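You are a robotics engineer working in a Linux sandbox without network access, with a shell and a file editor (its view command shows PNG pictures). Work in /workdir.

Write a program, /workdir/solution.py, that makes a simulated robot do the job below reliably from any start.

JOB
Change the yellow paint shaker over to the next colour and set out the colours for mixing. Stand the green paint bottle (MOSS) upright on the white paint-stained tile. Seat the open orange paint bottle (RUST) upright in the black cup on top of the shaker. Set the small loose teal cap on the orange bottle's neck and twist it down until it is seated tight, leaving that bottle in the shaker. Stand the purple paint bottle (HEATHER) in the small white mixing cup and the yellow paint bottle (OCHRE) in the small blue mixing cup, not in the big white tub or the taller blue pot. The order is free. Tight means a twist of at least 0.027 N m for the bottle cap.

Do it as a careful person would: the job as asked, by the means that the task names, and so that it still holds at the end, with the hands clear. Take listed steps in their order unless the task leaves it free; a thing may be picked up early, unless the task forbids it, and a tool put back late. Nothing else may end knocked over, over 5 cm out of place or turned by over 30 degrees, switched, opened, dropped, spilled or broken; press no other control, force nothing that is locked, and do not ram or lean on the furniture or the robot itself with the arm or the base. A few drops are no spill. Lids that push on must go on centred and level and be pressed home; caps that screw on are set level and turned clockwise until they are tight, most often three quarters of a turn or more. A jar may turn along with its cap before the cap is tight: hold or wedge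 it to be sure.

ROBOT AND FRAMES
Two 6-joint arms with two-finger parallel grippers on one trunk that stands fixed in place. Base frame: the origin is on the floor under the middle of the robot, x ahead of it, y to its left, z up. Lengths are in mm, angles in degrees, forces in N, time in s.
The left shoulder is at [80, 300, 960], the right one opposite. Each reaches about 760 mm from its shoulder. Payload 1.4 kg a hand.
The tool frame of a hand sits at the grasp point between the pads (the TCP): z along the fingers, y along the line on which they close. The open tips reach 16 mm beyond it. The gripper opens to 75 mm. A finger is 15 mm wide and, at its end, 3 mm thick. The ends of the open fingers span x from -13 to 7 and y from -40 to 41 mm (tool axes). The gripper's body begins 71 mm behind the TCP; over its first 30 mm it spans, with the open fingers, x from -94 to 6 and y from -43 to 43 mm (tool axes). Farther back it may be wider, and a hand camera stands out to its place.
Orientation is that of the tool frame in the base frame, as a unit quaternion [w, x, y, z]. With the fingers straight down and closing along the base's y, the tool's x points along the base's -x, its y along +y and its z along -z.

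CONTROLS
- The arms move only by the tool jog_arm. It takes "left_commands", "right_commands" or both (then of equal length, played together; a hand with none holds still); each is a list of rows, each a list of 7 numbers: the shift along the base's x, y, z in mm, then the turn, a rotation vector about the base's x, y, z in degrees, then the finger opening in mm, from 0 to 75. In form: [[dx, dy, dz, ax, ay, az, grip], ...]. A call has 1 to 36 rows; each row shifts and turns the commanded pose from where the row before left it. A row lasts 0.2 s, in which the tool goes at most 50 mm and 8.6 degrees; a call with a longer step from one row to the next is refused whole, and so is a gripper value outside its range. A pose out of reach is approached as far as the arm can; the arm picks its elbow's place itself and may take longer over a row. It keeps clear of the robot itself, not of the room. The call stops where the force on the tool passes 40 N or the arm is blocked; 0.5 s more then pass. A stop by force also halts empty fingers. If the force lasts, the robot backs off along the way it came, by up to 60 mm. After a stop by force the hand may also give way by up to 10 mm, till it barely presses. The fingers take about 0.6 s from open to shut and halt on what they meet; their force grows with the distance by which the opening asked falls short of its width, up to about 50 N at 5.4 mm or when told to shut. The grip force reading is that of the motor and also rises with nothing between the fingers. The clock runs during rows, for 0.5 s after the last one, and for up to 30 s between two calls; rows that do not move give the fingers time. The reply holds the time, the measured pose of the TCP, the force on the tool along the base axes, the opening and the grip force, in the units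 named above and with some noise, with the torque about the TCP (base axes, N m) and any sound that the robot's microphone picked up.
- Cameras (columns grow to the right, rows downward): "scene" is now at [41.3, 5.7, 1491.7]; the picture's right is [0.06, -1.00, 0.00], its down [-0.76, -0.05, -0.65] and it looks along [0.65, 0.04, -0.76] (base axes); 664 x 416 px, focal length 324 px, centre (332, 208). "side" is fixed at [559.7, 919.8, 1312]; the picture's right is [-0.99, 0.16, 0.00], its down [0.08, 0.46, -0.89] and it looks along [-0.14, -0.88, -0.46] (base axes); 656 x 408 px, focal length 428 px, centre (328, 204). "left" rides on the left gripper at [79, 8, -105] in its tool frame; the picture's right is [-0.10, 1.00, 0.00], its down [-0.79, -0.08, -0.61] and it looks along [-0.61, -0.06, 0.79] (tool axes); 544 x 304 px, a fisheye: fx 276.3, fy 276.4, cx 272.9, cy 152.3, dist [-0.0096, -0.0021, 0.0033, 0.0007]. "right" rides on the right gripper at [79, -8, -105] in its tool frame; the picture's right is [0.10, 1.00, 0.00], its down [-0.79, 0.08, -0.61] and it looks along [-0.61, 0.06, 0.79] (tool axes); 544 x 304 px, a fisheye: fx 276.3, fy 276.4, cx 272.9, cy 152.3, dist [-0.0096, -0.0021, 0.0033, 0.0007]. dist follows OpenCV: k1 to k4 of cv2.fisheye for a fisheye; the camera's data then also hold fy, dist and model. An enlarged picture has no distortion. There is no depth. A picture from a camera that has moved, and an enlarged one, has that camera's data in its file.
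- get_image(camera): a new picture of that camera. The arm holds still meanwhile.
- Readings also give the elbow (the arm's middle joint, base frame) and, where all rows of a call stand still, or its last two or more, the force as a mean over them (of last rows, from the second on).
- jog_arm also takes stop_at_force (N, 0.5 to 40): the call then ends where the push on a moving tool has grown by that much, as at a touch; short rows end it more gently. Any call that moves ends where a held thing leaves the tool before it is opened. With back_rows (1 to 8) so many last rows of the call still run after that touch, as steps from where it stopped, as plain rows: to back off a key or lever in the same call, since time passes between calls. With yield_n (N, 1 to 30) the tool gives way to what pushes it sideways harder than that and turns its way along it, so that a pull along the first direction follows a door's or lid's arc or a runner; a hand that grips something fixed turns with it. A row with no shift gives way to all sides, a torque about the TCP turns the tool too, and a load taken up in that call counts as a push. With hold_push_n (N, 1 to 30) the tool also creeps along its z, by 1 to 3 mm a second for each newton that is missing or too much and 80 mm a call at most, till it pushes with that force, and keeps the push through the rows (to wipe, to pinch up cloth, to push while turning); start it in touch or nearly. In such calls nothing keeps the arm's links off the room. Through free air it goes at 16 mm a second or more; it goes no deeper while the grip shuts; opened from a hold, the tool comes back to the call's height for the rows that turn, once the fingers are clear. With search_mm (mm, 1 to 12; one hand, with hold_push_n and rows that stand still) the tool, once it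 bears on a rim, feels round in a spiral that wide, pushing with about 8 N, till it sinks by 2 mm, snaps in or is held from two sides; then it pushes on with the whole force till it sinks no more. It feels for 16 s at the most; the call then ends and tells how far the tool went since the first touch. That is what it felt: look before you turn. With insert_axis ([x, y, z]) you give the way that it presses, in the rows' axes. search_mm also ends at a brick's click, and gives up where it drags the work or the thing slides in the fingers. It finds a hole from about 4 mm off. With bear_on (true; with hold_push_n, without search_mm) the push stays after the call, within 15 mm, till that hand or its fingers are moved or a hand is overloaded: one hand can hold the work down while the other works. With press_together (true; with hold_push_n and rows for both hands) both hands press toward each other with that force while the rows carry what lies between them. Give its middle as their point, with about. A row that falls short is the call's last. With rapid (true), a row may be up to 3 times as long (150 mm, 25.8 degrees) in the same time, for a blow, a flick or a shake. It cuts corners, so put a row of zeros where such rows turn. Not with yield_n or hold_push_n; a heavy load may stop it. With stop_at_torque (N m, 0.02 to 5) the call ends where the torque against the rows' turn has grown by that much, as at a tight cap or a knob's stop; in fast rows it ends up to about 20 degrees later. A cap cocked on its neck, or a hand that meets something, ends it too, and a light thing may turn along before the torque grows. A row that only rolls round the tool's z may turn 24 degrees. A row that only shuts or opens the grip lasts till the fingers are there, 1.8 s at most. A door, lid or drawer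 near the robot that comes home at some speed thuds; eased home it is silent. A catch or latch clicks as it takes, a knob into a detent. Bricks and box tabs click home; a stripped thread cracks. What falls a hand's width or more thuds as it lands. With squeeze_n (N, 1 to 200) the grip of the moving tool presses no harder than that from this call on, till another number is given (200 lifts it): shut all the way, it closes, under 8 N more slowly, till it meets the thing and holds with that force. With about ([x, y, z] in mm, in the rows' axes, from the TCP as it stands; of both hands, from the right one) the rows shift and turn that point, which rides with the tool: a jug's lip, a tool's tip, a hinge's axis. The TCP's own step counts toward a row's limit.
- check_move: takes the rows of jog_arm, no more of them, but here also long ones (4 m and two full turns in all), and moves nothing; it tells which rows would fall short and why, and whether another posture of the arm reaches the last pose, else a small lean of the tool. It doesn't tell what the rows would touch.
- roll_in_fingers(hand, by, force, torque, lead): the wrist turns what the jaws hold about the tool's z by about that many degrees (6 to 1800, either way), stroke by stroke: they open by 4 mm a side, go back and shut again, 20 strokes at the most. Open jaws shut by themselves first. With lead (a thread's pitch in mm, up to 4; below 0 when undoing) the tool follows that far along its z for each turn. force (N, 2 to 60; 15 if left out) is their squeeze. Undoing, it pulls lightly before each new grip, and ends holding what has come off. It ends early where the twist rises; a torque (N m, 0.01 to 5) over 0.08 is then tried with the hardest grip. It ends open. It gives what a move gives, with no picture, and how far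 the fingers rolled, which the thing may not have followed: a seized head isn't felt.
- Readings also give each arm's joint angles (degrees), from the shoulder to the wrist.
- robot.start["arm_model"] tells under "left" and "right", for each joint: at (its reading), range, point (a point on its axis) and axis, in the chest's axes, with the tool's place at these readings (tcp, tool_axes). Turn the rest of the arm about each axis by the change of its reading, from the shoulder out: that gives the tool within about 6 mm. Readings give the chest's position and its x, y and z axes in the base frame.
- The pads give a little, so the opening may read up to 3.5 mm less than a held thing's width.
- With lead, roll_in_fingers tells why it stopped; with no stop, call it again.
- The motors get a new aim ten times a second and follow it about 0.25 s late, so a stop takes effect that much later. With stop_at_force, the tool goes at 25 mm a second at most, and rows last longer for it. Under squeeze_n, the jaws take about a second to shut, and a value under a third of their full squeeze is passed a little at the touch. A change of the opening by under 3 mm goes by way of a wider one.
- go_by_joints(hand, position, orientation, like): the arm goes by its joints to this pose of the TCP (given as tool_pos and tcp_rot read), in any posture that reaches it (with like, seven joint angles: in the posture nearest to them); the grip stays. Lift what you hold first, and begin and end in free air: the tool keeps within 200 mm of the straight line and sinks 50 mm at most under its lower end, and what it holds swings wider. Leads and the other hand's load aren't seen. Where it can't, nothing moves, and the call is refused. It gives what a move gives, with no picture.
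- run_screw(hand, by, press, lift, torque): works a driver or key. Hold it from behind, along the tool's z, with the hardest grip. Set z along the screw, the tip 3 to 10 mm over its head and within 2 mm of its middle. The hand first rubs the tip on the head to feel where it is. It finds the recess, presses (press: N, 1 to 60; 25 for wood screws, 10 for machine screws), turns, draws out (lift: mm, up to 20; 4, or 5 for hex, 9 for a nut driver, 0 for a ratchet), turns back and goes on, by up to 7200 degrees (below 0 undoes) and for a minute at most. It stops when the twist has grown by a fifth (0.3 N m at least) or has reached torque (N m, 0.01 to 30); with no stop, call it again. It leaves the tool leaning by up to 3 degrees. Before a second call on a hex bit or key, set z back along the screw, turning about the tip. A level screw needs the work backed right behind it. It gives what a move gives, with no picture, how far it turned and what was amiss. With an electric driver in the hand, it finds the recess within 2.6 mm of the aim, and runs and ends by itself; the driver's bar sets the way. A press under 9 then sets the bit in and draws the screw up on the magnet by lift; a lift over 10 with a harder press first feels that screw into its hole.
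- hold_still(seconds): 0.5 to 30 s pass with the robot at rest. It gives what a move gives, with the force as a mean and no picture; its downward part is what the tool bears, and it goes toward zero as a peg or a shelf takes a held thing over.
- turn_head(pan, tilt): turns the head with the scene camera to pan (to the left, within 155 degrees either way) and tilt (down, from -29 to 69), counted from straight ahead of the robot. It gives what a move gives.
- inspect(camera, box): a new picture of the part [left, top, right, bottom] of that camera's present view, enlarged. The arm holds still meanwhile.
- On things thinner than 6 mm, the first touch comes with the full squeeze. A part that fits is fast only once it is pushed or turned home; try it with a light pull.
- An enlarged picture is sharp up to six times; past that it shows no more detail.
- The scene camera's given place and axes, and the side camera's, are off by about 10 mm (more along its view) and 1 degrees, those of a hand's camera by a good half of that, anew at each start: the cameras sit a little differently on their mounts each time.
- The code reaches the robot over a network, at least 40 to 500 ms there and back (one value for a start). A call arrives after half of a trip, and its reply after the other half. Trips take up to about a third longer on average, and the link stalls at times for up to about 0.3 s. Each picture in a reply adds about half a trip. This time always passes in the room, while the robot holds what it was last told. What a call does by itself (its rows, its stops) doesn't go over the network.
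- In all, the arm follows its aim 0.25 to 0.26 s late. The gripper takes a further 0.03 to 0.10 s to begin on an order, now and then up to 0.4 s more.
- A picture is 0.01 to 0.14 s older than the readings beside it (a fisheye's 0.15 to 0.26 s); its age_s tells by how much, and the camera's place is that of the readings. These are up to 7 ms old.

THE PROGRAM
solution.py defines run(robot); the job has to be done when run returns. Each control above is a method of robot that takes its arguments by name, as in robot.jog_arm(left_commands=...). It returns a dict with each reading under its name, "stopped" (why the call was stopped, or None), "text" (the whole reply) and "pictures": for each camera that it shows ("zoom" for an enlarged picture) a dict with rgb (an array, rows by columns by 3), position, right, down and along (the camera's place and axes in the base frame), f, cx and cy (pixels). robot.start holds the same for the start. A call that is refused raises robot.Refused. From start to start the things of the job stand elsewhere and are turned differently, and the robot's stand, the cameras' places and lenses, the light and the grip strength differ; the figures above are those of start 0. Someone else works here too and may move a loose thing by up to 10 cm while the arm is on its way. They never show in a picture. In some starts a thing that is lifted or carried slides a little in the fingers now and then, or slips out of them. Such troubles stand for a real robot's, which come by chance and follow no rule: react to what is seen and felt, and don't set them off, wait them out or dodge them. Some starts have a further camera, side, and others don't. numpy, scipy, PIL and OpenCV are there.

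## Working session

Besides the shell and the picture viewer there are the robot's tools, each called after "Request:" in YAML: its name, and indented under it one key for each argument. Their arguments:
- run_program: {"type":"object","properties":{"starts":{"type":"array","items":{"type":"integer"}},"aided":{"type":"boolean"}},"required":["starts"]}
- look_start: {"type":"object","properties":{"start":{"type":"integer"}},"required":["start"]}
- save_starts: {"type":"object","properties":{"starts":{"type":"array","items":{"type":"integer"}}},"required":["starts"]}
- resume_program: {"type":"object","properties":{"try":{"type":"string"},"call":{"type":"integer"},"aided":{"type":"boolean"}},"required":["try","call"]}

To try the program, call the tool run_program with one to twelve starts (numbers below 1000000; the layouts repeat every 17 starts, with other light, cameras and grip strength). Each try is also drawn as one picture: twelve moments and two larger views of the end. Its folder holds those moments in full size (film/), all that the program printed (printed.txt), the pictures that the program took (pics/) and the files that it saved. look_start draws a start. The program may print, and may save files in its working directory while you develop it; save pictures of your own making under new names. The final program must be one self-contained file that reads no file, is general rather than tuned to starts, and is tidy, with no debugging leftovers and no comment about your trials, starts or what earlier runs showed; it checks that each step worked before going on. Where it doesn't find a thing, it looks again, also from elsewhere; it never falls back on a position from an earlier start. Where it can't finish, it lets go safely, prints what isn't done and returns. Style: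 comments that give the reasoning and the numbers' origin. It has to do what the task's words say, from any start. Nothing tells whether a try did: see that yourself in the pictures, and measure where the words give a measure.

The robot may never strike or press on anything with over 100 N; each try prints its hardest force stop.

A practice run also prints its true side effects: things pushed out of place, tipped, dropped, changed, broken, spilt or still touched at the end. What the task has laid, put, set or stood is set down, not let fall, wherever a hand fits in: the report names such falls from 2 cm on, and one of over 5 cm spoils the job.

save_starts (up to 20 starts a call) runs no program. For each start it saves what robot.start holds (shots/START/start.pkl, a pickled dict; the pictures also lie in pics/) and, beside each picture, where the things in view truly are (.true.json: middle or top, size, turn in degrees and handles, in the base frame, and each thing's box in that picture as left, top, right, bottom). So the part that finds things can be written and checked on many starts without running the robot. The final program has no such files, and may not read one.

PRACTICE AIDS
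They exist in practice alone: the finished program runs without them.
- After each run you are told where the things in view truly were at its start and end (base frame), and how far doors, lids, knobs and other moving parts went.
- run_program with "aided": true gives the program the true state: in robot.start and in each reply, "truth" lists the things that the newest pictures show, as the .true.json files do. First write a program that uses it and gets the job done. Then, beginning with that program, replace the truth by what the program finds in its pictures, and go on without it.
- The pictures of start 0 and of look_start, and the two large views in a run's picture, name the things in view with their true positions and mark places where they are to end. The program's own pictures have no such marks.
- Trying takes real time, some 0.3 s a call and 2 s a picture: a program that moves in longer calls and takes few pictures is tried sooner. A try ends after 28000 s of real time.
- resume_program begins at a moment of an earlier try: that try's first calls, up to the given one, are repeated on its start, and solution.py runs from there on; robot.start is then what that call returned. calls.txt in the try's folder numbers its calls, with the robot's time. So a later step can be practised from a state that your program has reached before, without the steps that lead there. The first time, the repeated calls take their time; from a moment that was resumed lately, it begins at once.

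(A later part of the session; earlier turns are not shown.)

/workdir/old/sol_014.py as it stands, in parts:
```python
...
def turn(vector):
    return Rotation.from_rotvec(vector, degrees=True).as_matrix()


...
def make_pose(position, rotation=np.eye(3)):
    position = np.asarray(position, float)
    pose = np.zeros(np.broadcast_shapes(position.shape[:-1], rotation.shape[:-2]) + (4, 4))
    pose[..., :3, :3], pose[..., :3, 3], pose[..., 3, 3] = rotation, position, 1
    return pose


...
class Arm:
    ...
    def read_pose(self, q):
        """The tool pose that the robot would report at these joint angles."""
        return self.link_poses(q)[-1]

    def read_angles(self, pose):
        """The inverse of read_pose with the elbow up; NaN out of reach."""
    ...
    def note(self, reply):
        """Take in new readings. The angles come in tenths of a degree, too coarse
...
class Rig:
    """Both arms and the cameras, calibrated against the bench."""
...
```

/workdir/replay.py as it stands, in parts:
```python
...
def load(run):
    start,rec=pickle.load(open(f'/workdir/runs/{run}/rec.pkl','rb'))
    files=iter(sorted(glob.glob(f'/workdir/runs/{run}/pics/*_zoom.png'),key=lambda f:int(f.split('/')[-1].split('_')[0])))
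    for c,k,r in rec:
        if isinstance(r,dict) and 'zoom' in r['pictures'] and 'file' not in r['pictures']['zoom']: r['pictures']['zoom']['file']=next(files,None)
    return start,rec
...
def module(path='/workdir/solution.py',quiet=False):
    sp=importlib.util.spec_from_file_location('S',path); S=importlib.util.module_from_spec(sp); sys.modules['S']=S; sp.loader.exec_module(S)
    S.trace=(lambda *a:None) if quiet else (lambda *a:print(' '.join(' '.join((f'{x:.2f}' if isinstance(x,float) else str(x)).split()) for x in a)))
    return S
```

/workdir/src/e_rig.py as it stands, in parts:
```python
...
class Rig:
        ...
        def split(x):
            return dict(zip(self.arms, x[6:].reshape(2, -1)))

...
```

View /workdir/v/a.png

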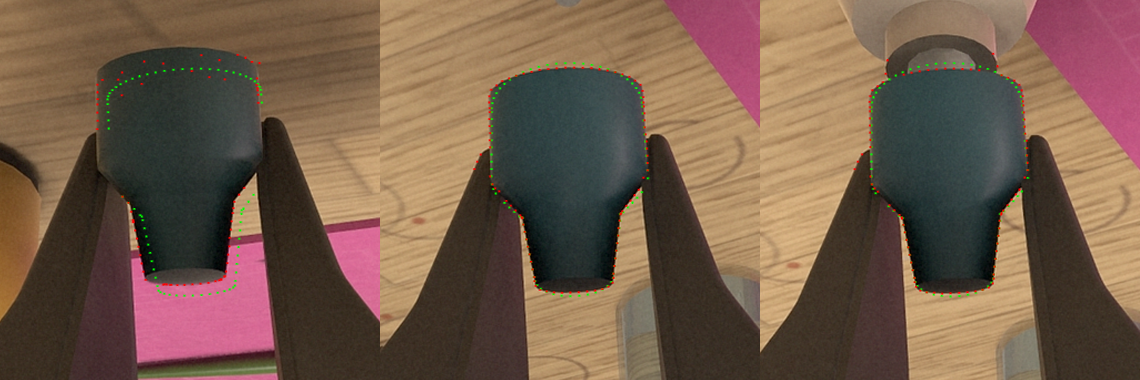

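```bash
cd /workdir && cat > cupz.py <<'E'
import replay,sys,glob
for pat in sys.argv[1:]:
  for f in sorted(glob.glob(f'runs/{pat}*')):
    st,rec=replay.load(f[5:]); o=[]
    for i,(c,k,r) in enumerate(rec):
        if not isinstance(r,dict): continue
        z=[x['now'] for x in r.get('truth',[]) if x['name']=='shaker cup']
        if z and z[0]>=0.35:
            s='L' if 'left_commands' in k else 'R' if 'right_commands' in k else c[:3]; rows=k.get('left_commands') or k.get('right_commands') or [[0]*7]
            o.append(f"{i+1}{s}{len(rows)}g{rows[-1][6]:.0f}:{z[0]}")
    print(f[5:],' '.join(o[:24]))
E
python3 cupz.py 014; python3 - <<'E'
import replay
st,rec=replay.load('014_start6')
for i in list(range(184,212))+list(range(283,288)):
    c,k,r=rec[i-1]; rows=k.get('left_commands') or k.get('right_commands') or [[0]*7]
    T=[(x['centre'],x.get('tilt'),x.get('yaw')) for x in r['truth'] if x['name'] in('paint bottle','bottle cap') and (abs(x['centre'][1]-150)<20 if i<250 else x['centre'][1]<-300)]
    print(i,c[:3],list(k)[0][:1],len(rows),rows[-1][6],r['left_finger_gap'] if 'left_finger_gap' in r else '',r.get('right_force'),T,[x['now'] for x in r['truth'] if x['name']=='shaker cup'],r.get('right_tool_pos') if i>250 else '')
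print([l for l in rec[284][2]['text'].split('\n') if ':' not in l or 'sto' in l or 'sound' in l], list(rec[284][2]))
E
```

```text
014_start1 
014_start2 181R2g0:0.7
014_start3 178L1g0:1.0
014_start4 173R2g0:1.3 174L20g32:0.5 175L2g26:0.4 176ins1g0:0.4 339R1g37:0.6
014_start5 142L4g0:0.6 143L1g0:0.5 144L1g0:0.5 145L1g0:0.4 146L1g0:0.4 147L1g0:0.4 148L1g0:0.4 149L1g0:0.4 150L1g0:0.4
014_start6 121L3g0:0.5 157L3g0:0.8 158L1g0:1.7 159L1g0:1.5 160L1g0:1.4 161L1g0:1.2 162L1g0:1.1 163L1g0:1.0 164L1g0:1.0 165L1g0:1.0 166L1g0:0.9 167L1g0:0.9
184 jog r 8 37.0 30.8 [-6.7, -3.3, 0.8] [([523.0, 149.0, 900.0], 0, 0.0), ([523.0, 149.0, 931.0], 0, -69.0)] [-0.0] 
185 ins c 1 0  None [([523.0, 149.0, 900.0], 0, 0.0), ([523.0, 149.0, 931.0], 0, -69.0)] [-0.0] 
186 jog r 6 37.0 30.8 [-4.4, -2.0, 0.3] [([523.0, 149.0, 900.0], 0, 0.0), ([523.0, 149.0, 931.0], 0, -69.0)] [-0.0] 
187 jog r 1 37.0 30.8 [-10.0, -6.0, -0.1] [([523.0, 149.0, 900.0], 0, 0.0), ([523.0, 149.0, 931.0], 0, -69.0)] [-0.0] 
188 jog r 1 37.0 30.8 [-0.9, -2.0, 0.9] [([523.0, 149.0, 900.0], 0, 0.0), ([523.0, 149.0, 931.0], 0, -69.0)] [-0.0] 
189 jog r 2 0.0 30.8 [-5.1, -2.5, -1.0] [([522.0, 150.0, 900.0], 0, -2.0), ([522.0, 150.0, 931.0], 0, -70.0)] [-0.0] 
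190 jog l 20 30.8 30.8 [-6.6, -2.7, -0.5] [([522.0, 150.0, 902.0], 0, -2.0), ([522.0, 150.0, 932.0], 0, -70.0)] [-0.0] 
191 jog l 2 26.0 25.8 [-4.9, -3.7, -0.1] [([522.0, 150.0, 902.0], 0, -2.0), ([522.0, 150.0, 932.0], 0, -70.0)] [-0.0] 
192 ins c 1 0  None [([522.0, 150.0, 902.0], 0, -2.0), ([522.0, 150.0, 932.0], 0, -70.0)] [-0.0] 
193 ins c 1 0  None [([522.0, 150.0, 902.0], 0, -2.0), ([522.0, 150.0, 932.0], 0, -70.0)] [-0.0] 
194 jog l 8 26.0 25.8 [-5.2, -3.2, 1.0] [([522.0, 150.0, 902.0], 0, -2.0), ([522.0, 150.0, 932.0], 0, -70.0)] [-0.0] 
195 ins c 1 0  None [([522.0, 150.0, 902.0], 0, -2.0), ([522.0, 150.0, 932.0], 0, -70.0)] [-0.0] 
196 jog l 6 26.0 25.8 [-5.4, -3.6, -0.2] [([522.0, 150.0, 902.0], 0, -2.0), ([522.0, 150.0, 932.0], 0, -70.0)] [-0.0] 
197 jog l 1 26.0 25.8 [-4.5, -2.8, 0.2] [([522.0, 150.0, 902.0], 0, -2.0), ([522.0, 150.0, 932.0], 0, -70.0)] [-0.0] 
198 jog l 1 26.0 25.8 [-4.6, -1.9, 0.5] [([522.0, 150.0, 902.0], 0, -2.0), ([522.0, 150.0, 933.0], 0, -70.0)] [-0.0] 
199 jog l 2 0.0 16.8 [-5.7, -3.3, -0.4] [([522.0, 150.0, 902.0], 0, -2.0), ([522.0, 150.0, 932.0], 0, -70.0)] [-0.0] 
200 jog l 21 0.0 16.8 [-4.5, -2.2, 0.3] [([522.0, 151.0, 902.0], 0, -2.0), ([522.0, 151.0, 932.0], 0, -120.0)] [-0.0] 
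201 jog l 2 24.0 23.8 [-4.5, -1.3, 0.0] [([522.0, 151.0, 902.0], 0, -2.0), ([522.0, 151.0, 932.0], 0, -120.0)] [-0.0] 
202 jog l 11 24.0 23.8 [-4.1, -2.1, -0.9] [([522.0, 151.0, 902.0], 0, -2.0), ([522.0, 151.0, 932.0], 0, -120.0)] [-0.0] 
203 jog l 1 24.0 23.8 [-4.0, -2.5, 0.1] [([522.0, 151.0, 902.0], 0, -2.0), ([522.0, 151.0, 932.0], 0, -120.0)] [-0.0] 
204 jog l 1 24.0 23.8 [-4.3, -1.1, 0.2] [([522.0, 151.0, 902.0], 0, -2.0), ([522.0, 151.0, 932.0], 0, -120.0)] [-0.0] 
205 jog l 2 0.0 17.0 [-3.8, -3.0, 0.3] [([522.0, 151.0, 902.0], 0, -2.0), ([522.0, 151.0, 932.0], 0, -120.0)] [-0.0] 
206 jog l 21 0.0 17.0 [-3.3, -2.8, 0.5] [([522.0, 151.0, 902.0], 0, -2.0), ([522.0, 151.0, 931.0], 0, -170.0)] [-0.0] 
207 jog l 2 24.0 24.0 [-3.2, -2.6, 0.4] [([522.0, 151.0, 902.0], 0, -2.0), ([522.0, 151.0, 931.0], 0, -170.0)] [-0.0] 
208 jog l 10 24.0 24.0 [-2.9, -1.9, 0.0] [([522.0, 151.0, 902.0], 0, -2.0), ([522.0, 151.0, 931.0], 0, -170.0)] [-0.0] 
209 jog l 1 24.0 24.0 [-3.6, -1.9, -0.4] [([522.0, 151.0, 902.0], 0, -2.0), ([522.0, 151.0, 931.0], 0, -170.0)] [-0.0] 
210 jog l 1 24.0 24.0 [-3.2, -1.7, 0.0] [([522.0, 151.0, 902.0], 0, -2.0), ([522.0, 151.0, 931.0], 0, -170.0)] [-0.0] 
211 jog l 2 0.0 16.8 [-3.6, -2.3, 0.0] [([522.0, 151.0, 902.0], 0, -2.0), ([522.0, 151.0, 931.0], 0, -170.0)] [-0.0] 
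283 jog r 5 0.0 24.4 [0.8, 0.2, -3.2] [([477.0, -398.0, 851.0], 1, -90.0), ([477.0, -398.0, 880.0], 1, -90.0)] [] [471.9, -401.2, 892.7]
284 ins c 1 0  None [([477.0, -398.0, 851.0], 1, -90.0), ([477.0, -398.0, 880.0], 1, -90.0)] [] None
285 jog r 10 0.0 24.4 [0.3, 0.4, -0.2] [([653.0, -326.0, 813.0], 94, 6.0)] [] [637.8, -384.8, 970.8]
286 jog r 2 30.0 24.4 [-0.1, 0.1, -0.7] [([653.0, -326.0, 813.0], 94, 6.0)] [] [637.8, -384.9, 970.8]
287 jog r 10 30.0 24.4 [6.3, -1.5, 1.4] [([653.0, -326.0, 813.0], 94, 6.0)] [] [579.4, -378.3, 1038.7]
['stopped in row 10 (right hand): the held thing left the tool; the commanded pose is now the measured one'] ['stopped', 'text', 'time_s', 'left_tool_pos', 'left_tcp_rot', 'left_force', 'left_ft_torque', 'left_finger_gap', 'left_grasp_force', 'left_joint angles', 'left_elbow', 'right_tool_pos', 'right_tcp_rot', 'right_force', 'right_ft_torque', 'right_finger_gap', 'right_grasp_force', 'right_joint angles', 'right_elbow', "right joints allow a turn about the tool's z of", 'chest position', 'chest axes', 'head pan, tilt', 'stopped in row 10 (right hand)', 'truth', 'pictures']
```

```bash
cd /workdir && cat > t_trail.py <<'E'
import replay,sys,glob,numpy as np,pickle
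S=replay.module('/workdir/old/sol_014.py',quiet=True); np.set_printoptions(precision=2,suppress=True,linewidth=200)
from scipy.spatial.transform import Rotation as Ro
ALL=[]
for ri,f in enumerate(sorted(glob.glob('runs/01[34]*'))):
    st,rec=replay.load(f[5:])
    class R: start=st
    rig=S.Rig(R)
    for arm in rig.arms:
        s=arm.side; cmd=arm.read_pose(arm.angles); out=[]
        for c,k,r in rec:
            if c!='jog_arm' or s+'_commands' not in k or isinstance(r,str): continue
            q0=arm.angles.copy(); qs=[arm.read_angles(cmd)]
            for row in k[s+'_commands']: cmd=S.make_pose(cmd[:3,3]+row[:3],S.turn(row[3:6])@cmd[:3,:3]); qs.append(arm.read_angles(cmd))
            arm.note(r)
            if r['stopped'] or np.linalg.norm(cmd[:3,3]-r[s+'_tool_pos'])>16: cmd=arm.read_pose(arm.angles); continue
            if len(qs)>3: out.append((qs[-1]-arm.angles,qs[-1]-qs[-3],arm.angles-q0,arm.angles))
        lag,v,mv,q=map(np.array,zip(*out)); ALL.append((lag,v,mv,q))
        print(f[5:],s[0],*[' '.join(f'{np.median(lag[(sg*v[:,j]>0.05)&(sg*mv[:,j]>0.3),j]):5.2f}' for sg in (1,-1))+' |' for j in range(6)])
lag,v,mv,q=[np.vstack(x) for x in zip(*ALL)]
for j in range(6):
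    for sg in (1,-1):
        print(j,sg,*[f"[{lo}: n{m.sum()} {np.percentile(sg*lag[m,j],[10,50,90]) if m.sum()>3 else ''}]" for lo,hi in ((.02,.15),(.15,.5),(.5,1.2),(1.2,30)) for m in [(sg*v[:,j]>lo)&(sg*v[:,j]<hi)&(sg*mv[:,j]>0.15)]])
E
python3 t_trail.py 2>/dev/null; python3 - <<'E'
import replay
st,rec=replay.load('014_start3')
for i in (388,390,391):
    c,k,r=rec[i-1]; print(len(k['right_commands']),r['right_tool_pos'],r['right_joint angles'],r['right_force'],r['time_s'],[l for l in r['text'].split('\n') if not l.startswith(('left','right_','time','chest','head'))])
E
```

```text
013_start0 l  0.26 -0.17 |  0.43 -0.78 |  0.31 -0.35 |  0.48 -0.42 |  0.32 -0.34 |  0.25 -0.32 |
013_start0 r  0.16 -0.13 |  0.71 -0.62 |  0.46 -0.27 |  0.37 -0.31 |  0.36 -0.37 |  0.28 -0.27 |
013_start9 l  0.16 -0.12 |  0.52 -0.78 | -0.00 -0.60 |  0.79  0.03 |  0.36 -0.13 |  0.09 -0.41 |
013_start9 r  0.22 -0.35 |  0.56 -1.01 |  0.50  0.22 |  0.10 -0.43 |  0.23 -0.29 |  0.28 -0.30 |
014_start1 l  0.07 -0.25 |  0.60 -0.65 |  0.15 -0.83 |  0.74 -0.30 |  0.16 -0.25 |  0.02 -0.49 |
014_start1 r  0.19 -0.18 |  0.93 -0.38 |  0.52 -0.25 |  0.20 -0.54 |  0.30 -0.22 |  0.31 -0.22 |
014_start2 l  0.28 -0.23 |  0.65 -0.70 |  0.41 -0.57 |  0.46 -0.69 |  0.11 -0.23 |  0.21 -0.42 |
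014_start2 r  0.20 -0.46 |  0.80 -0.56 |  0.92 -0.04 | -0.39 -1.04 |  0.24 -0.55 |  0.29 -0.32 |
014_start3 l  0.23 -0.25 |  0.53 -0.71 |  0.33 -0.46 |  0.37 -0.57 |  0.09 -0.35 |  0.48 -0.05 |
014_start3 r  0.23 -0.31 |  0.17 -1.10 | -0.10 -0.59 |  0.94 -0.17 |  0.47 -0.48 |  0.11 -0.56 |
014_start4 l  0.23 -0.16 |  0.64 -0.55 |  0.05 -0.62 |  0.48 -0.27 |  0.21 -0.25 |  0.21 -0.10 |
014_start4 r  0.23 -0.13 |  0.53 -0.80 |  0.62 -0.12 | -0.03 -0.90 |  0.17 -0.29 |  0.62 -0.01 |
014_start5 l  0.23 -0.18 |  0.53 -0.68 |  0.28 -0.46 |  0.49 -0.48 |  0.36 -0.21 |  0.29 -0.07 |
014_start5 r  0.14 -0.29 |  0.88 -0.50 |  1.03  0.08 | -0.34 -1.70 |  0.23 -0.43 |  0.61  0.07 |
014_start6 l  0.28 -0.19 |  0.59 -0.66 |  0.12 -0.48 |  0.69 -0.44 |  0.20 -0.35 |  0.44 -0.32 |
014_start6 r  0.14 -0.20 |  0.39 -0.86 |  0.45 -0.10 |  0.25 -0.42 |  0.37 -0.26 |  0.38 -0.32 |
0 1 [0.02: n97 [0.   0.21 0.34]] [0.15: n103 [0.08 0.19 0.37]] [0.5: n10 [0.15 0.31 0.45]] [1.2: n291 [0.04 0.23 0.39]]
0 -1 [0.02: n99 [0.05 0.17 0.38]] [0.15: n134 [0.02 0.16 0.31]] [0.5: n27 [0.07 0.24 0.43]] [1.2: n123 [0.05 0.31 0.6 ]]
1 1 [0.02: n36 [0.21 0.41 0.72]] [0.15: n98 [0.18 0.45 0.92]] [0.5: n184 [0.09 0.56 0.96]] [1.2: n223 [0.3  0.63 1.11]]
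1 -1 [0.02: n14 [0.07 0.61 0.81]] [0.15: n76 [0.2  0.72 1.01]] [0.5: n193 [0.33 0.77 1.18]] [1.2: n207 [0.27 0.66 1.  ]]
2 1 [0.02: n53 [-0.69  0.04  0.5 ]] [0.15: n108 [-0.26  0.22  0.86]] [0.5: n156 [-0.27  0.35  0.91]] [1.2: n168 [-0.27  0.34  0.89]]
2 -1 [0.02: n29 [-0.43  0.11  0.45]] [0.15: n180 [-0.24  0.3   0.8 ]] [0.5: n119 [0.04 0.58 1.06]] [1.2: n180 [-0.04  0.62  1.25]]
3 1 [0.02: n12 [-0.08  0.17  0.27]] [0.15: n101 [-0.    0.31  1.02]] [0.5: n75 [-0.01  0.5   1.22]] [1.2: n317 [-0.16  0.49  1.26]]
3 -1 [0.02: n8 [-0.19  0.14  0.38]] [0.15: n53 [-0.09  0.28  0.99]] [0.5: n156 [0.1  0.63 1.22]] [1.2: n296 [-0.26  0.42  0.99]]
4 1 [0.02: n138 [-0.07  0.19  0.43]] [0.15: n74 [-0.01  0.24  0.51]] [0.5: n20 [-0.2   0.08  0.39]] [1.2: n225 [-0.04  0.3   0.64]]
4 -1 [0.02: n102 [0.06 0.22 0.47]] [0.15: n82 [0.05 0.3  0.63]] [0.5: n82 [-0.14  0.31  0.63]] [1.2: n167 [0.06 0.36 0.69]]
5 1 [0.02: n81 [-0.17  0.14  0.39]] [0.15: n71 [-0.08  0.21  0.58]] [0.5: n75 [-0.09  0.28  0.65]] [1.2: n225 [0.02 0.31 0.69]]
5 -1 [0.02: n65 [-0.17  0.18  0.35]] [0.15: n68 [-0.2   0.19  0.47]] [0.5: n39 [-0.12  0.16  0.49]] [1.2: n222 [-0.12  0.37  0.77]]
12 [480.8, -337.5, 1015.3] [-10.6, 22.1, 0.0, 71.4, 67.2, 64.5, -51.1] [4.2, -0.9, 1.5] 558.7 ["right joints allow a turn about the tool's z of: [180.0, -60.0]"]
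9 [621.5, -248.4, 1033.0] [5.3, 29.5, 0.0, 68.5, 29.8, 90.2, 0.0] [-5.2, -1.4, 0.7] 561.7 ["right joints allow a turn about the tool's z of: [120.0, -120.0]"]
2 [621.4, -248.3, 1032.9] [5.3, 29.5, 0.0, 68.5, 29.8, 90.1, -0.1] [-1.0, 0.3, 1.0] 563.0 ["right joints allow a turn about the tool's z of: [120.0, -120.0]"]
```

```bash
cd /workdir; ls; wc -l src/*.py; cat build.sh; cat ed.py
```

```text
__pycache__
armfit.pkl
build.sh
cal006.pkl
cupz.py
ed.py
ev.py
exp
found008.pkl
inhand.pkl
mont.py
n.sh
old
pic.py
pics
replay.py
runs
shots
solution.py
src
start0
t_agree.py
t_cal.py
t_col.py
t_data.py
t_dbg.py
t_dump.py
t_find.py
t_hull.py
t_hull2.py
t_job.py
t_joint.py
t_model.py
t_model2.py
t_pred.py
t_prof.py
t_prof2.py
t_trail.py
t_two.py
truth.py
v
vw.py
  112 src/a_geometry.py
  203 src/b_pictures.py
  282 src/c_shapes.py
  258 src/d_arm.py
   45 src/dev.py
  230 src/e_rig.py
  176 src/f_scene.py
  118 src/g_planner.py
  419 src/h_job.py
 1843 total
#!/bin/bash
# usage: build.sh [experiment file]   (development build, with recording)
cd /workdir; cat src/[a-z]_*.py $1 src/dev.py > solution.py; python3 -m py_compile solution.py
def sub(f,a,b):
    f='/workdir/src/'+[x for x in __import__('os').listdir('/workdir/src') if x.startswith(f+'_') or x==f+'.py'][0]
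    s=open(f).read(); assert s.count(a)==1,(f,s.count(a),a); open(f,'w').write(s.replace(a,b))
```

```bash
cd /workdir; cat src/a_geometry.py src/b_pictures.py
```

```text
"""Change the paint shaker over to RUST and set the other colours out for mixing.

Units are mm, degrees, N and s. A pose is a 4 x 4 matrix in the base frame.
"""
from collections import namedtuple
from contextlib import suppress
from copy import copy
from functools import cached_property, partial
from itertools import combinations, groupby, product
from operator import itemgetter

import cv2
import numpy as np
from scipy.ndimage import binary_erosion, gaussian_filter1d
from scipy.spatial import ConvexHull, Delaunay, KDTree
from scipy.spatial.transform import Rotation

# The bench top is the level from which all heights are counted. The calibration
# moves cameras and arms to agree with it, so the figure is only a first guess.
BENCH = 800.0
UP = np.array([0.0, 0.0, 1.0])
first = itemgetter(0)


class Setback(Exception):
    """A step did not work; the job takes a fresh look and tries again."""


# ---------------------------------------------------------------- geometry

def turn(vector):
    return Rotation.from_rotvec(vector, degrees=True).as_matrix()


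def turn_vector(matrix):
    return Rotation.from_matrix(matrix).as_rotvec(degrees=True)


def unit(v):
    return v / np.linalg.norm(v, axis=-1, keepdims=True)


def make_pose(position, rotation=np.eye(3)):
    position = np.asarray(position, float)
    pose = np.zeros(np.broadcast_shapes(position.shape[:-1], rotation.shape[:-2]) + (4, 4))
    pose[..., :3, :3], pose[..., :3, 3], pose[..., 3, 3] = rotation, position, 1
    return pose


def nudge(six):
    """The pose for a small shift and turn."""
    return make_pose(six[:3], turn(six[3:6]))


def shifted(pose, by):
    return make_pose(by) @ pose


def turned_about(pose, point, vector):
    return make_pose(point, turn(vector)) @ make_pose(-np.asarray(point)) @ pose


def transform(pose, points):
    return np.asarray(points) @ pose[:3, :3].T + pose[:3, 3]


def seen_from(pose, points):
    return (np.asarray(points) - pose[:3, 3]) @ pose[:3, :3]


def hand_axes(yaw, pitch):
    """Tool axes with level jaws: the fingers lean by pitch from straight down, toward yaw."""
    return turn([0, 0, yaw]) @ turn([0, -pitch, 0]) @ np.diag([-1.0, 1.0, -1.0])


def tilt_of(pose, axis=UP):
    return np.degrees(np.arccos(np.clip(pose[:3, 2] @ axis, -1, 1)))


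def stood_like(pose, target):
    """A pose with its origin and z axis on the target's, turned no more than that takes."""
    axis = unit(np.cross(pose[:3, 2], target[:3, 2]) + 1e-12)
    return make_pose(target[:3, 3], turn(axis * tilt_of(pose, target[:3, 2])) @ pose[:3, :3])


def grid(xs, ys, zs=(0,)):
    return np.array(np.meshgrid(xs, ys, zs, indexing="ij"), float).reshape(3, -1).T


def around(reach, step):
    """Level shifts of up to `reach` to all sides."""
    steps = np.arange(-reach, reach + 0.1, step)
    return grid(steps, steps)


def solve(residuals, spread, rounds=4, outlier=2.5):
    """Robust Gauss-Newton for parameters that are a priori 0 +- spread.

    The residuals come in standard deviations; those beyond `outlier` lose
    their weight. Returns the parameters and their standard deviations.
    """
    spread = np.asarray(spread, float)
    y, eye = np.zeros(len(spread)), np.eye(len(spread))
    for k in range(rounds):
        r = residuals(y * spread)
        jacobian = np.array([residuals((y + 1e-4 * e) * spread) - r for e in eye]).T / 1e-4
        scale = max(outlier, 3 * np.median(np.abs(r))) if k < rounds - 1 else outlier
        weighted = jacobian.T / (1 + (r / scale) ** 2)
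        normal = weighted @ jacobian + eye
        y -= np.linalg.solve(normal, weighted @ r + y)
    return y * spread, np.sqrt(np.diag(np.linalg.inv(normal))) * spread


# ---------------------------------------------------------------- pictures

def told_pose(picture):
    axes = np.array([picture["right"], picture["down"], picture["along"]]).T
    return make_pose(picture["position"], Rotation.from_matrix(axes).as_matrix())


# Each colour's log(red / green) + i log(green / blue) once the wood is balanced, from
# washed out by gloss to full: read off the things in head and hand pictures.
COLOURS = {"teal": (-0.13 + 0.02j, -0.46 - 0.08j), "blue": (-0.1 - 0.08j, -0.42 - 0.29j),
           "green": (-0.02 + 0.35j, -0.12 + 0.6j), "orange": (0.5 + 0.48j, 0.69 + 0.74j),
           "purple": (0.33 - 0.15j, 0.41 - 0.43j), "yellow": (0.3 + 0.62j, 0.37 + 0.93j),
           "white": (0.02 + 0j, 0.14 + 0.17j), "wood": (0.21 + 0.28j, 0.27 + 0.37j),
           "mat": (0.6 - 0.3j, 0.9 - 0.48j)}
COLOUR_NAMES = [*COLOURS, "black"]


class View:
    """An enlarged, hence undistorted, picture with the best known pose of its camera."""

    def __init__(self, picture, camera):
        self.camera, self.rgb, self.f = camera, picture["rgb"], picture["f"]
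        self.centre = np.array([picture["cx"], picture["cy"]]) - 0.5
        self.pose = self.told = told_pose(picture)
        self.gain = np.ones(3)
        self.screens = []  # the robot's own parts as they stood, each a (Solid, pose)

    @property
    def eye(self):
        return self.pose[:3, 3]

    @cached_property
    def tones(self):
        """Log colours, in which a shadow shifts all three alike; the offset tames dark noise."""
        return np.log(cv2.GaussianBlur((self.rgb * self.gain).astype(np.float32), (0, 0), 0.7) + 12)

    @cached_property
    def colours(self):
        red, green, blue = cv2.split(self.tones)
        hue = red - green + 1j * (green - blue)
        nearest = np.argmin([abs(hue - pale - np.clip(((hue - pale) / (full - pale)).real, 0, 1) * (full - pale))
                             for pale, full in COLOURS.values()], axis=0)
        dull = np.isin(nearest, [COLOUR_NAMES.index("white"), COLOUR_NAMES.index("wood")])
        return np.where(dull & (green < np.log(72)), COLOUR_NAMES.index("black"), nearest)

    def colours_at(self, pixels):
        u, v = np.moveaxis(np.clip(pixels + 0.5, 0, np.array(self.rgb.shape[1::-1]) - 1).astype(int), -1, 0)
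        return self.colours[v, u]

    def shows(self, points, screens=()):
        """Which points lie in the picture with no part of the robot, nor a further screen, before them."""
        return self.contains(self.project(points), 3) & ~screened(points, self.eye, [*self.screens, *screens])

    def project(self, points):
        local = seen_from(self.pose, points)
        return self.centre + self.f * local[..., :2] / np.maximum(local[..., 2:], 1.0)

    def rays(self, pixels):
        """Directions in the camera's own axes."""
        flat = (np.asarray(pixels, float) - self.centre) / self.f
        return np.concatenate([flat, np.ones_like(flat[..., :1])], -1)

    def hit(self, pixels, height):
        return meet_level(self.pose, self.rays(pixels), height)

    def contains(self, pixels, border=1):
        size = np.array(self.rgb.shape[1::-1])
        return ((pixels >= border) & (pixels <= size - 1 - border)).all(-1)


def screened(points, eye, screens):
    """Which points one of the screens, each a body and its pose, hides from the eye."""
    hidden = np.zeros(points.shape[:-1], bool)
    for body, pose in screens:
        local, local_eye = seen_from(pose, points), seen_from(pose, eye)
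        near = np.linalg.norm(np.cross(body.middle - local, unit(local_eye - local)), axis=-1) < body.size
        if near.any():
            hidden[near] |= body.hides(local[near], local_eye)
    return hidden


def stitch(views):
    """Join equal enlargements from one camera pose; the first is top left, the last bottom right."""
    whole = views[0]
    size = (whole.centre - views[-1].centre + whole.rgb.shape[1::-1]).astype(int)
    rgb = np.zeros((size[1], size[0], 3), np.uint8)
    for view in views:
        cv2.warpAffine(view.rgb, np.c_[np.eye(2), whole.centre - view.centre], size, rgb,
                       cv2.INTER_LINEAR, cv2.BORDER_TRANSPARENT)
    whole.rgb = rgb
    return whole


def meet_level(camera, rays, height):
    """Where rays, given in a camera's axes, meet a level plane."""
    rays = rays @ camera[:3, :3].T
    return camera[:3, 3] + rays * ((height - camera[2, 3]) / rays[..., 2])[..., None]


class GrainMap:
    """The bench's wood grain and the cutting mat's grid, seen from above at 1 mm a pixel.

    A hand camera's picture laid over this map tells where the hand truly is,
    which the motors' readings do only to a centimetre and several degrees.
    """

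    CORNER, SIZE = np.array([200, -700]), (800, 1450)
    MAT_THICKNESS = 2.0  # from the mat's parallax against the wood

    def __init__(self, view):
        cells = np.moveaxis(np.indices(self.SIZE), 0, -1) + self.CORNER
        self.points = np.dstack([cells, np.full(self.SIZE, BENCH)])
        self.camera = view.pose
        seen, *layers = self.from_above(view)
        self.grain, self.wood, self.mat = (layer * seen for layer in layers)

    def from_above(self, view):
        pixels = view.project(self.points).astype(np.float32)
        rgb = cv2.remap(cv2.GaussianBlur(view.rgb, (0, 0), 0.6), pixels, None, cv2.INTER_LINEAR)
        # A band-pass of the log brightness, scaled to equal contrast, ignores shadows.
        grain = np.log(rgb.sum(2, dtype=np.float32) + 20)
        grain = cv2.GaussianBlur(grain, (0, 0), 0.8) - cv2.GaussianBlur(grain, (0, 0), 3.5)
        grain /= np.sqrt(cv2.GaussianBlur(grain * grain, (0, 0), 5) + 2e-5)
        hue, saturation, value = cv2.split(cv2.cvtColor(cv2.blur(rgb, (3, 3)), cv2.COLOR_RGB2HSV))
        wood = (hue > 5) & (hue < 24) & (saturation > 45) & (saturation < 165) & (value > 65)
        mat = (hue > 150) & (hue < 176) & (saturation > 100) & (value > 80)
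        return view.contains(pixels, 7), grain, wood, mat

    def match(self, view, reach, half, count):
        """Seek about `count` patches of the view in the map, up to `reach` mm off.

        Returns for each its ray in the view, its true place and a 2 x 2 weight:
        grain fixes a patch far better across its lines than along them.
        """
        seen, grain, wood, mat = self.from_above(view)
        pixel_length = ((self.points - view.eye) ** 2).sum(2) / (view.eye[2] - BENCH) / view.f
        usable = seen & (wood | mat) & (self.wood | self.mat) & (pixel_length < 3)
        usable = cv2.blur(usable.astype(np.float32), (2 * half + 1,) * 2) > 0.97
        wide = half + reach
        usable[:wide] = usable[-wide:] = usable[:, :wide] = usable[:, -wide:] = False
        stride = max(6, int(np.sqrt(usable.sum() / count)))
        cells, found, weights = [], [], []
        for i, j in np.argwhere(usable[::stride, ::stride]) * stride:
            score = cv2.matchTemplate(self.grain[i - wide:i + wide + 1, j - wide:j + wide + 1],
                                      grain[i - half:i + half + 1, j - half:j + half + 1],
                                      cv2.TM_CCOEFF_NORMED)
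            a, b = np.unravel_index(score.argmax(), score.shape)
            if score[a, b] < 0.35 or min(a, b) == 0 or max(a, b) == 2 * reach:
                continue
            s = score[a - 1:a + 2, b - 1:b + 2].astype(float)
            skew = (s[0, 2] + s[2, 0] - s[0, 0] - s[2, 2]) / 4
            bend = np.array([[2 * s[1, 1] - s[0, 1] - s[2, 1], skew],
                             [skew, 2 * s[1, 1] - s[1, 0] - s[1, 2]]])
            if np.linalg.det(bend) < 1e-5:
                continue
            peak = np.linalg.solve(bend, [(s[2, 1] - s[0, 1]) / 2, (s[1, 2] - s[1, 0]) / 2])
            cell = (i + a - reach, j + b - reach)
            cells.append(self.points[i, j])
            found.append([*(self.CORNER + cell + peak), BENCH, self.mat[cell]])
            # 0.15 is the scatter that is left when a picture's pose is fitted freely.
            weights.append(np.linalg.cholesky(bend / (1.03 - s[1, 1])).T / 0.15)
        if len(found) < 15:
            return None
        found = np.array(found)
        map_rays = transform(np.linalg.inv(self.camera), found[:, :3])
        places = meet_level(self.camera, map_rays, BENCH + self.MAT_THICKNESS * found[:, 3])
        return view.rays(view.project(cells)), places, np.array(weights)

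    def register(self, view, pivot, spread, reaches, tolerance=3):
        """Correct the view's pose, which may be off by `spread` (mm, degrees) about `pivot`.

        Returns the matches that agree within `tolerance` standard deviations, or None, with the pose as it was.
        """
        before = view.pose

        def camera(x):
            return shifted(turned_about(before, pivot, x[3:]), x[:3])

        for reach in reaches:
            matches = self.match(view, reach, 18 if reach > 5 else 12, 150)
            if matches is None:
                break
            if reach > 10:  # a wide search also finds look-alikes of a patch
                guess = meet_level(view.pose, matches[0], BENCH)[:, :2]
                _, agree = cv2.findHomography(guess, matches[1][:, :2].copy(), cv2.RANSAC, 3.0)
                if agree is None or agree.sum() < 15:
                    break
                matches = [m[agree.ravel() > 0] for m in matches]
            x, _ = solve(lambda x: grain_misfit(camera(x), *matches).ravel(), np.repeat(spread, 3), 6)
            view.pose = camera(x)
        else:
            agree = np.abs(grain_misfit(view.pose, *matches)).max(1) < tolerance
            if agree.sum() >= 20 and agree.mean() > 0.6:
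                return [m[agree] for m in matches]
        view.pose = before
        return None


def grain_misfit(camera, rays, places, weights):
    miss = meet_level(camera, rays, places[:, 2]) - places
    return np.einsum("nij,nj->ni", weights, miss[:, :2])
```

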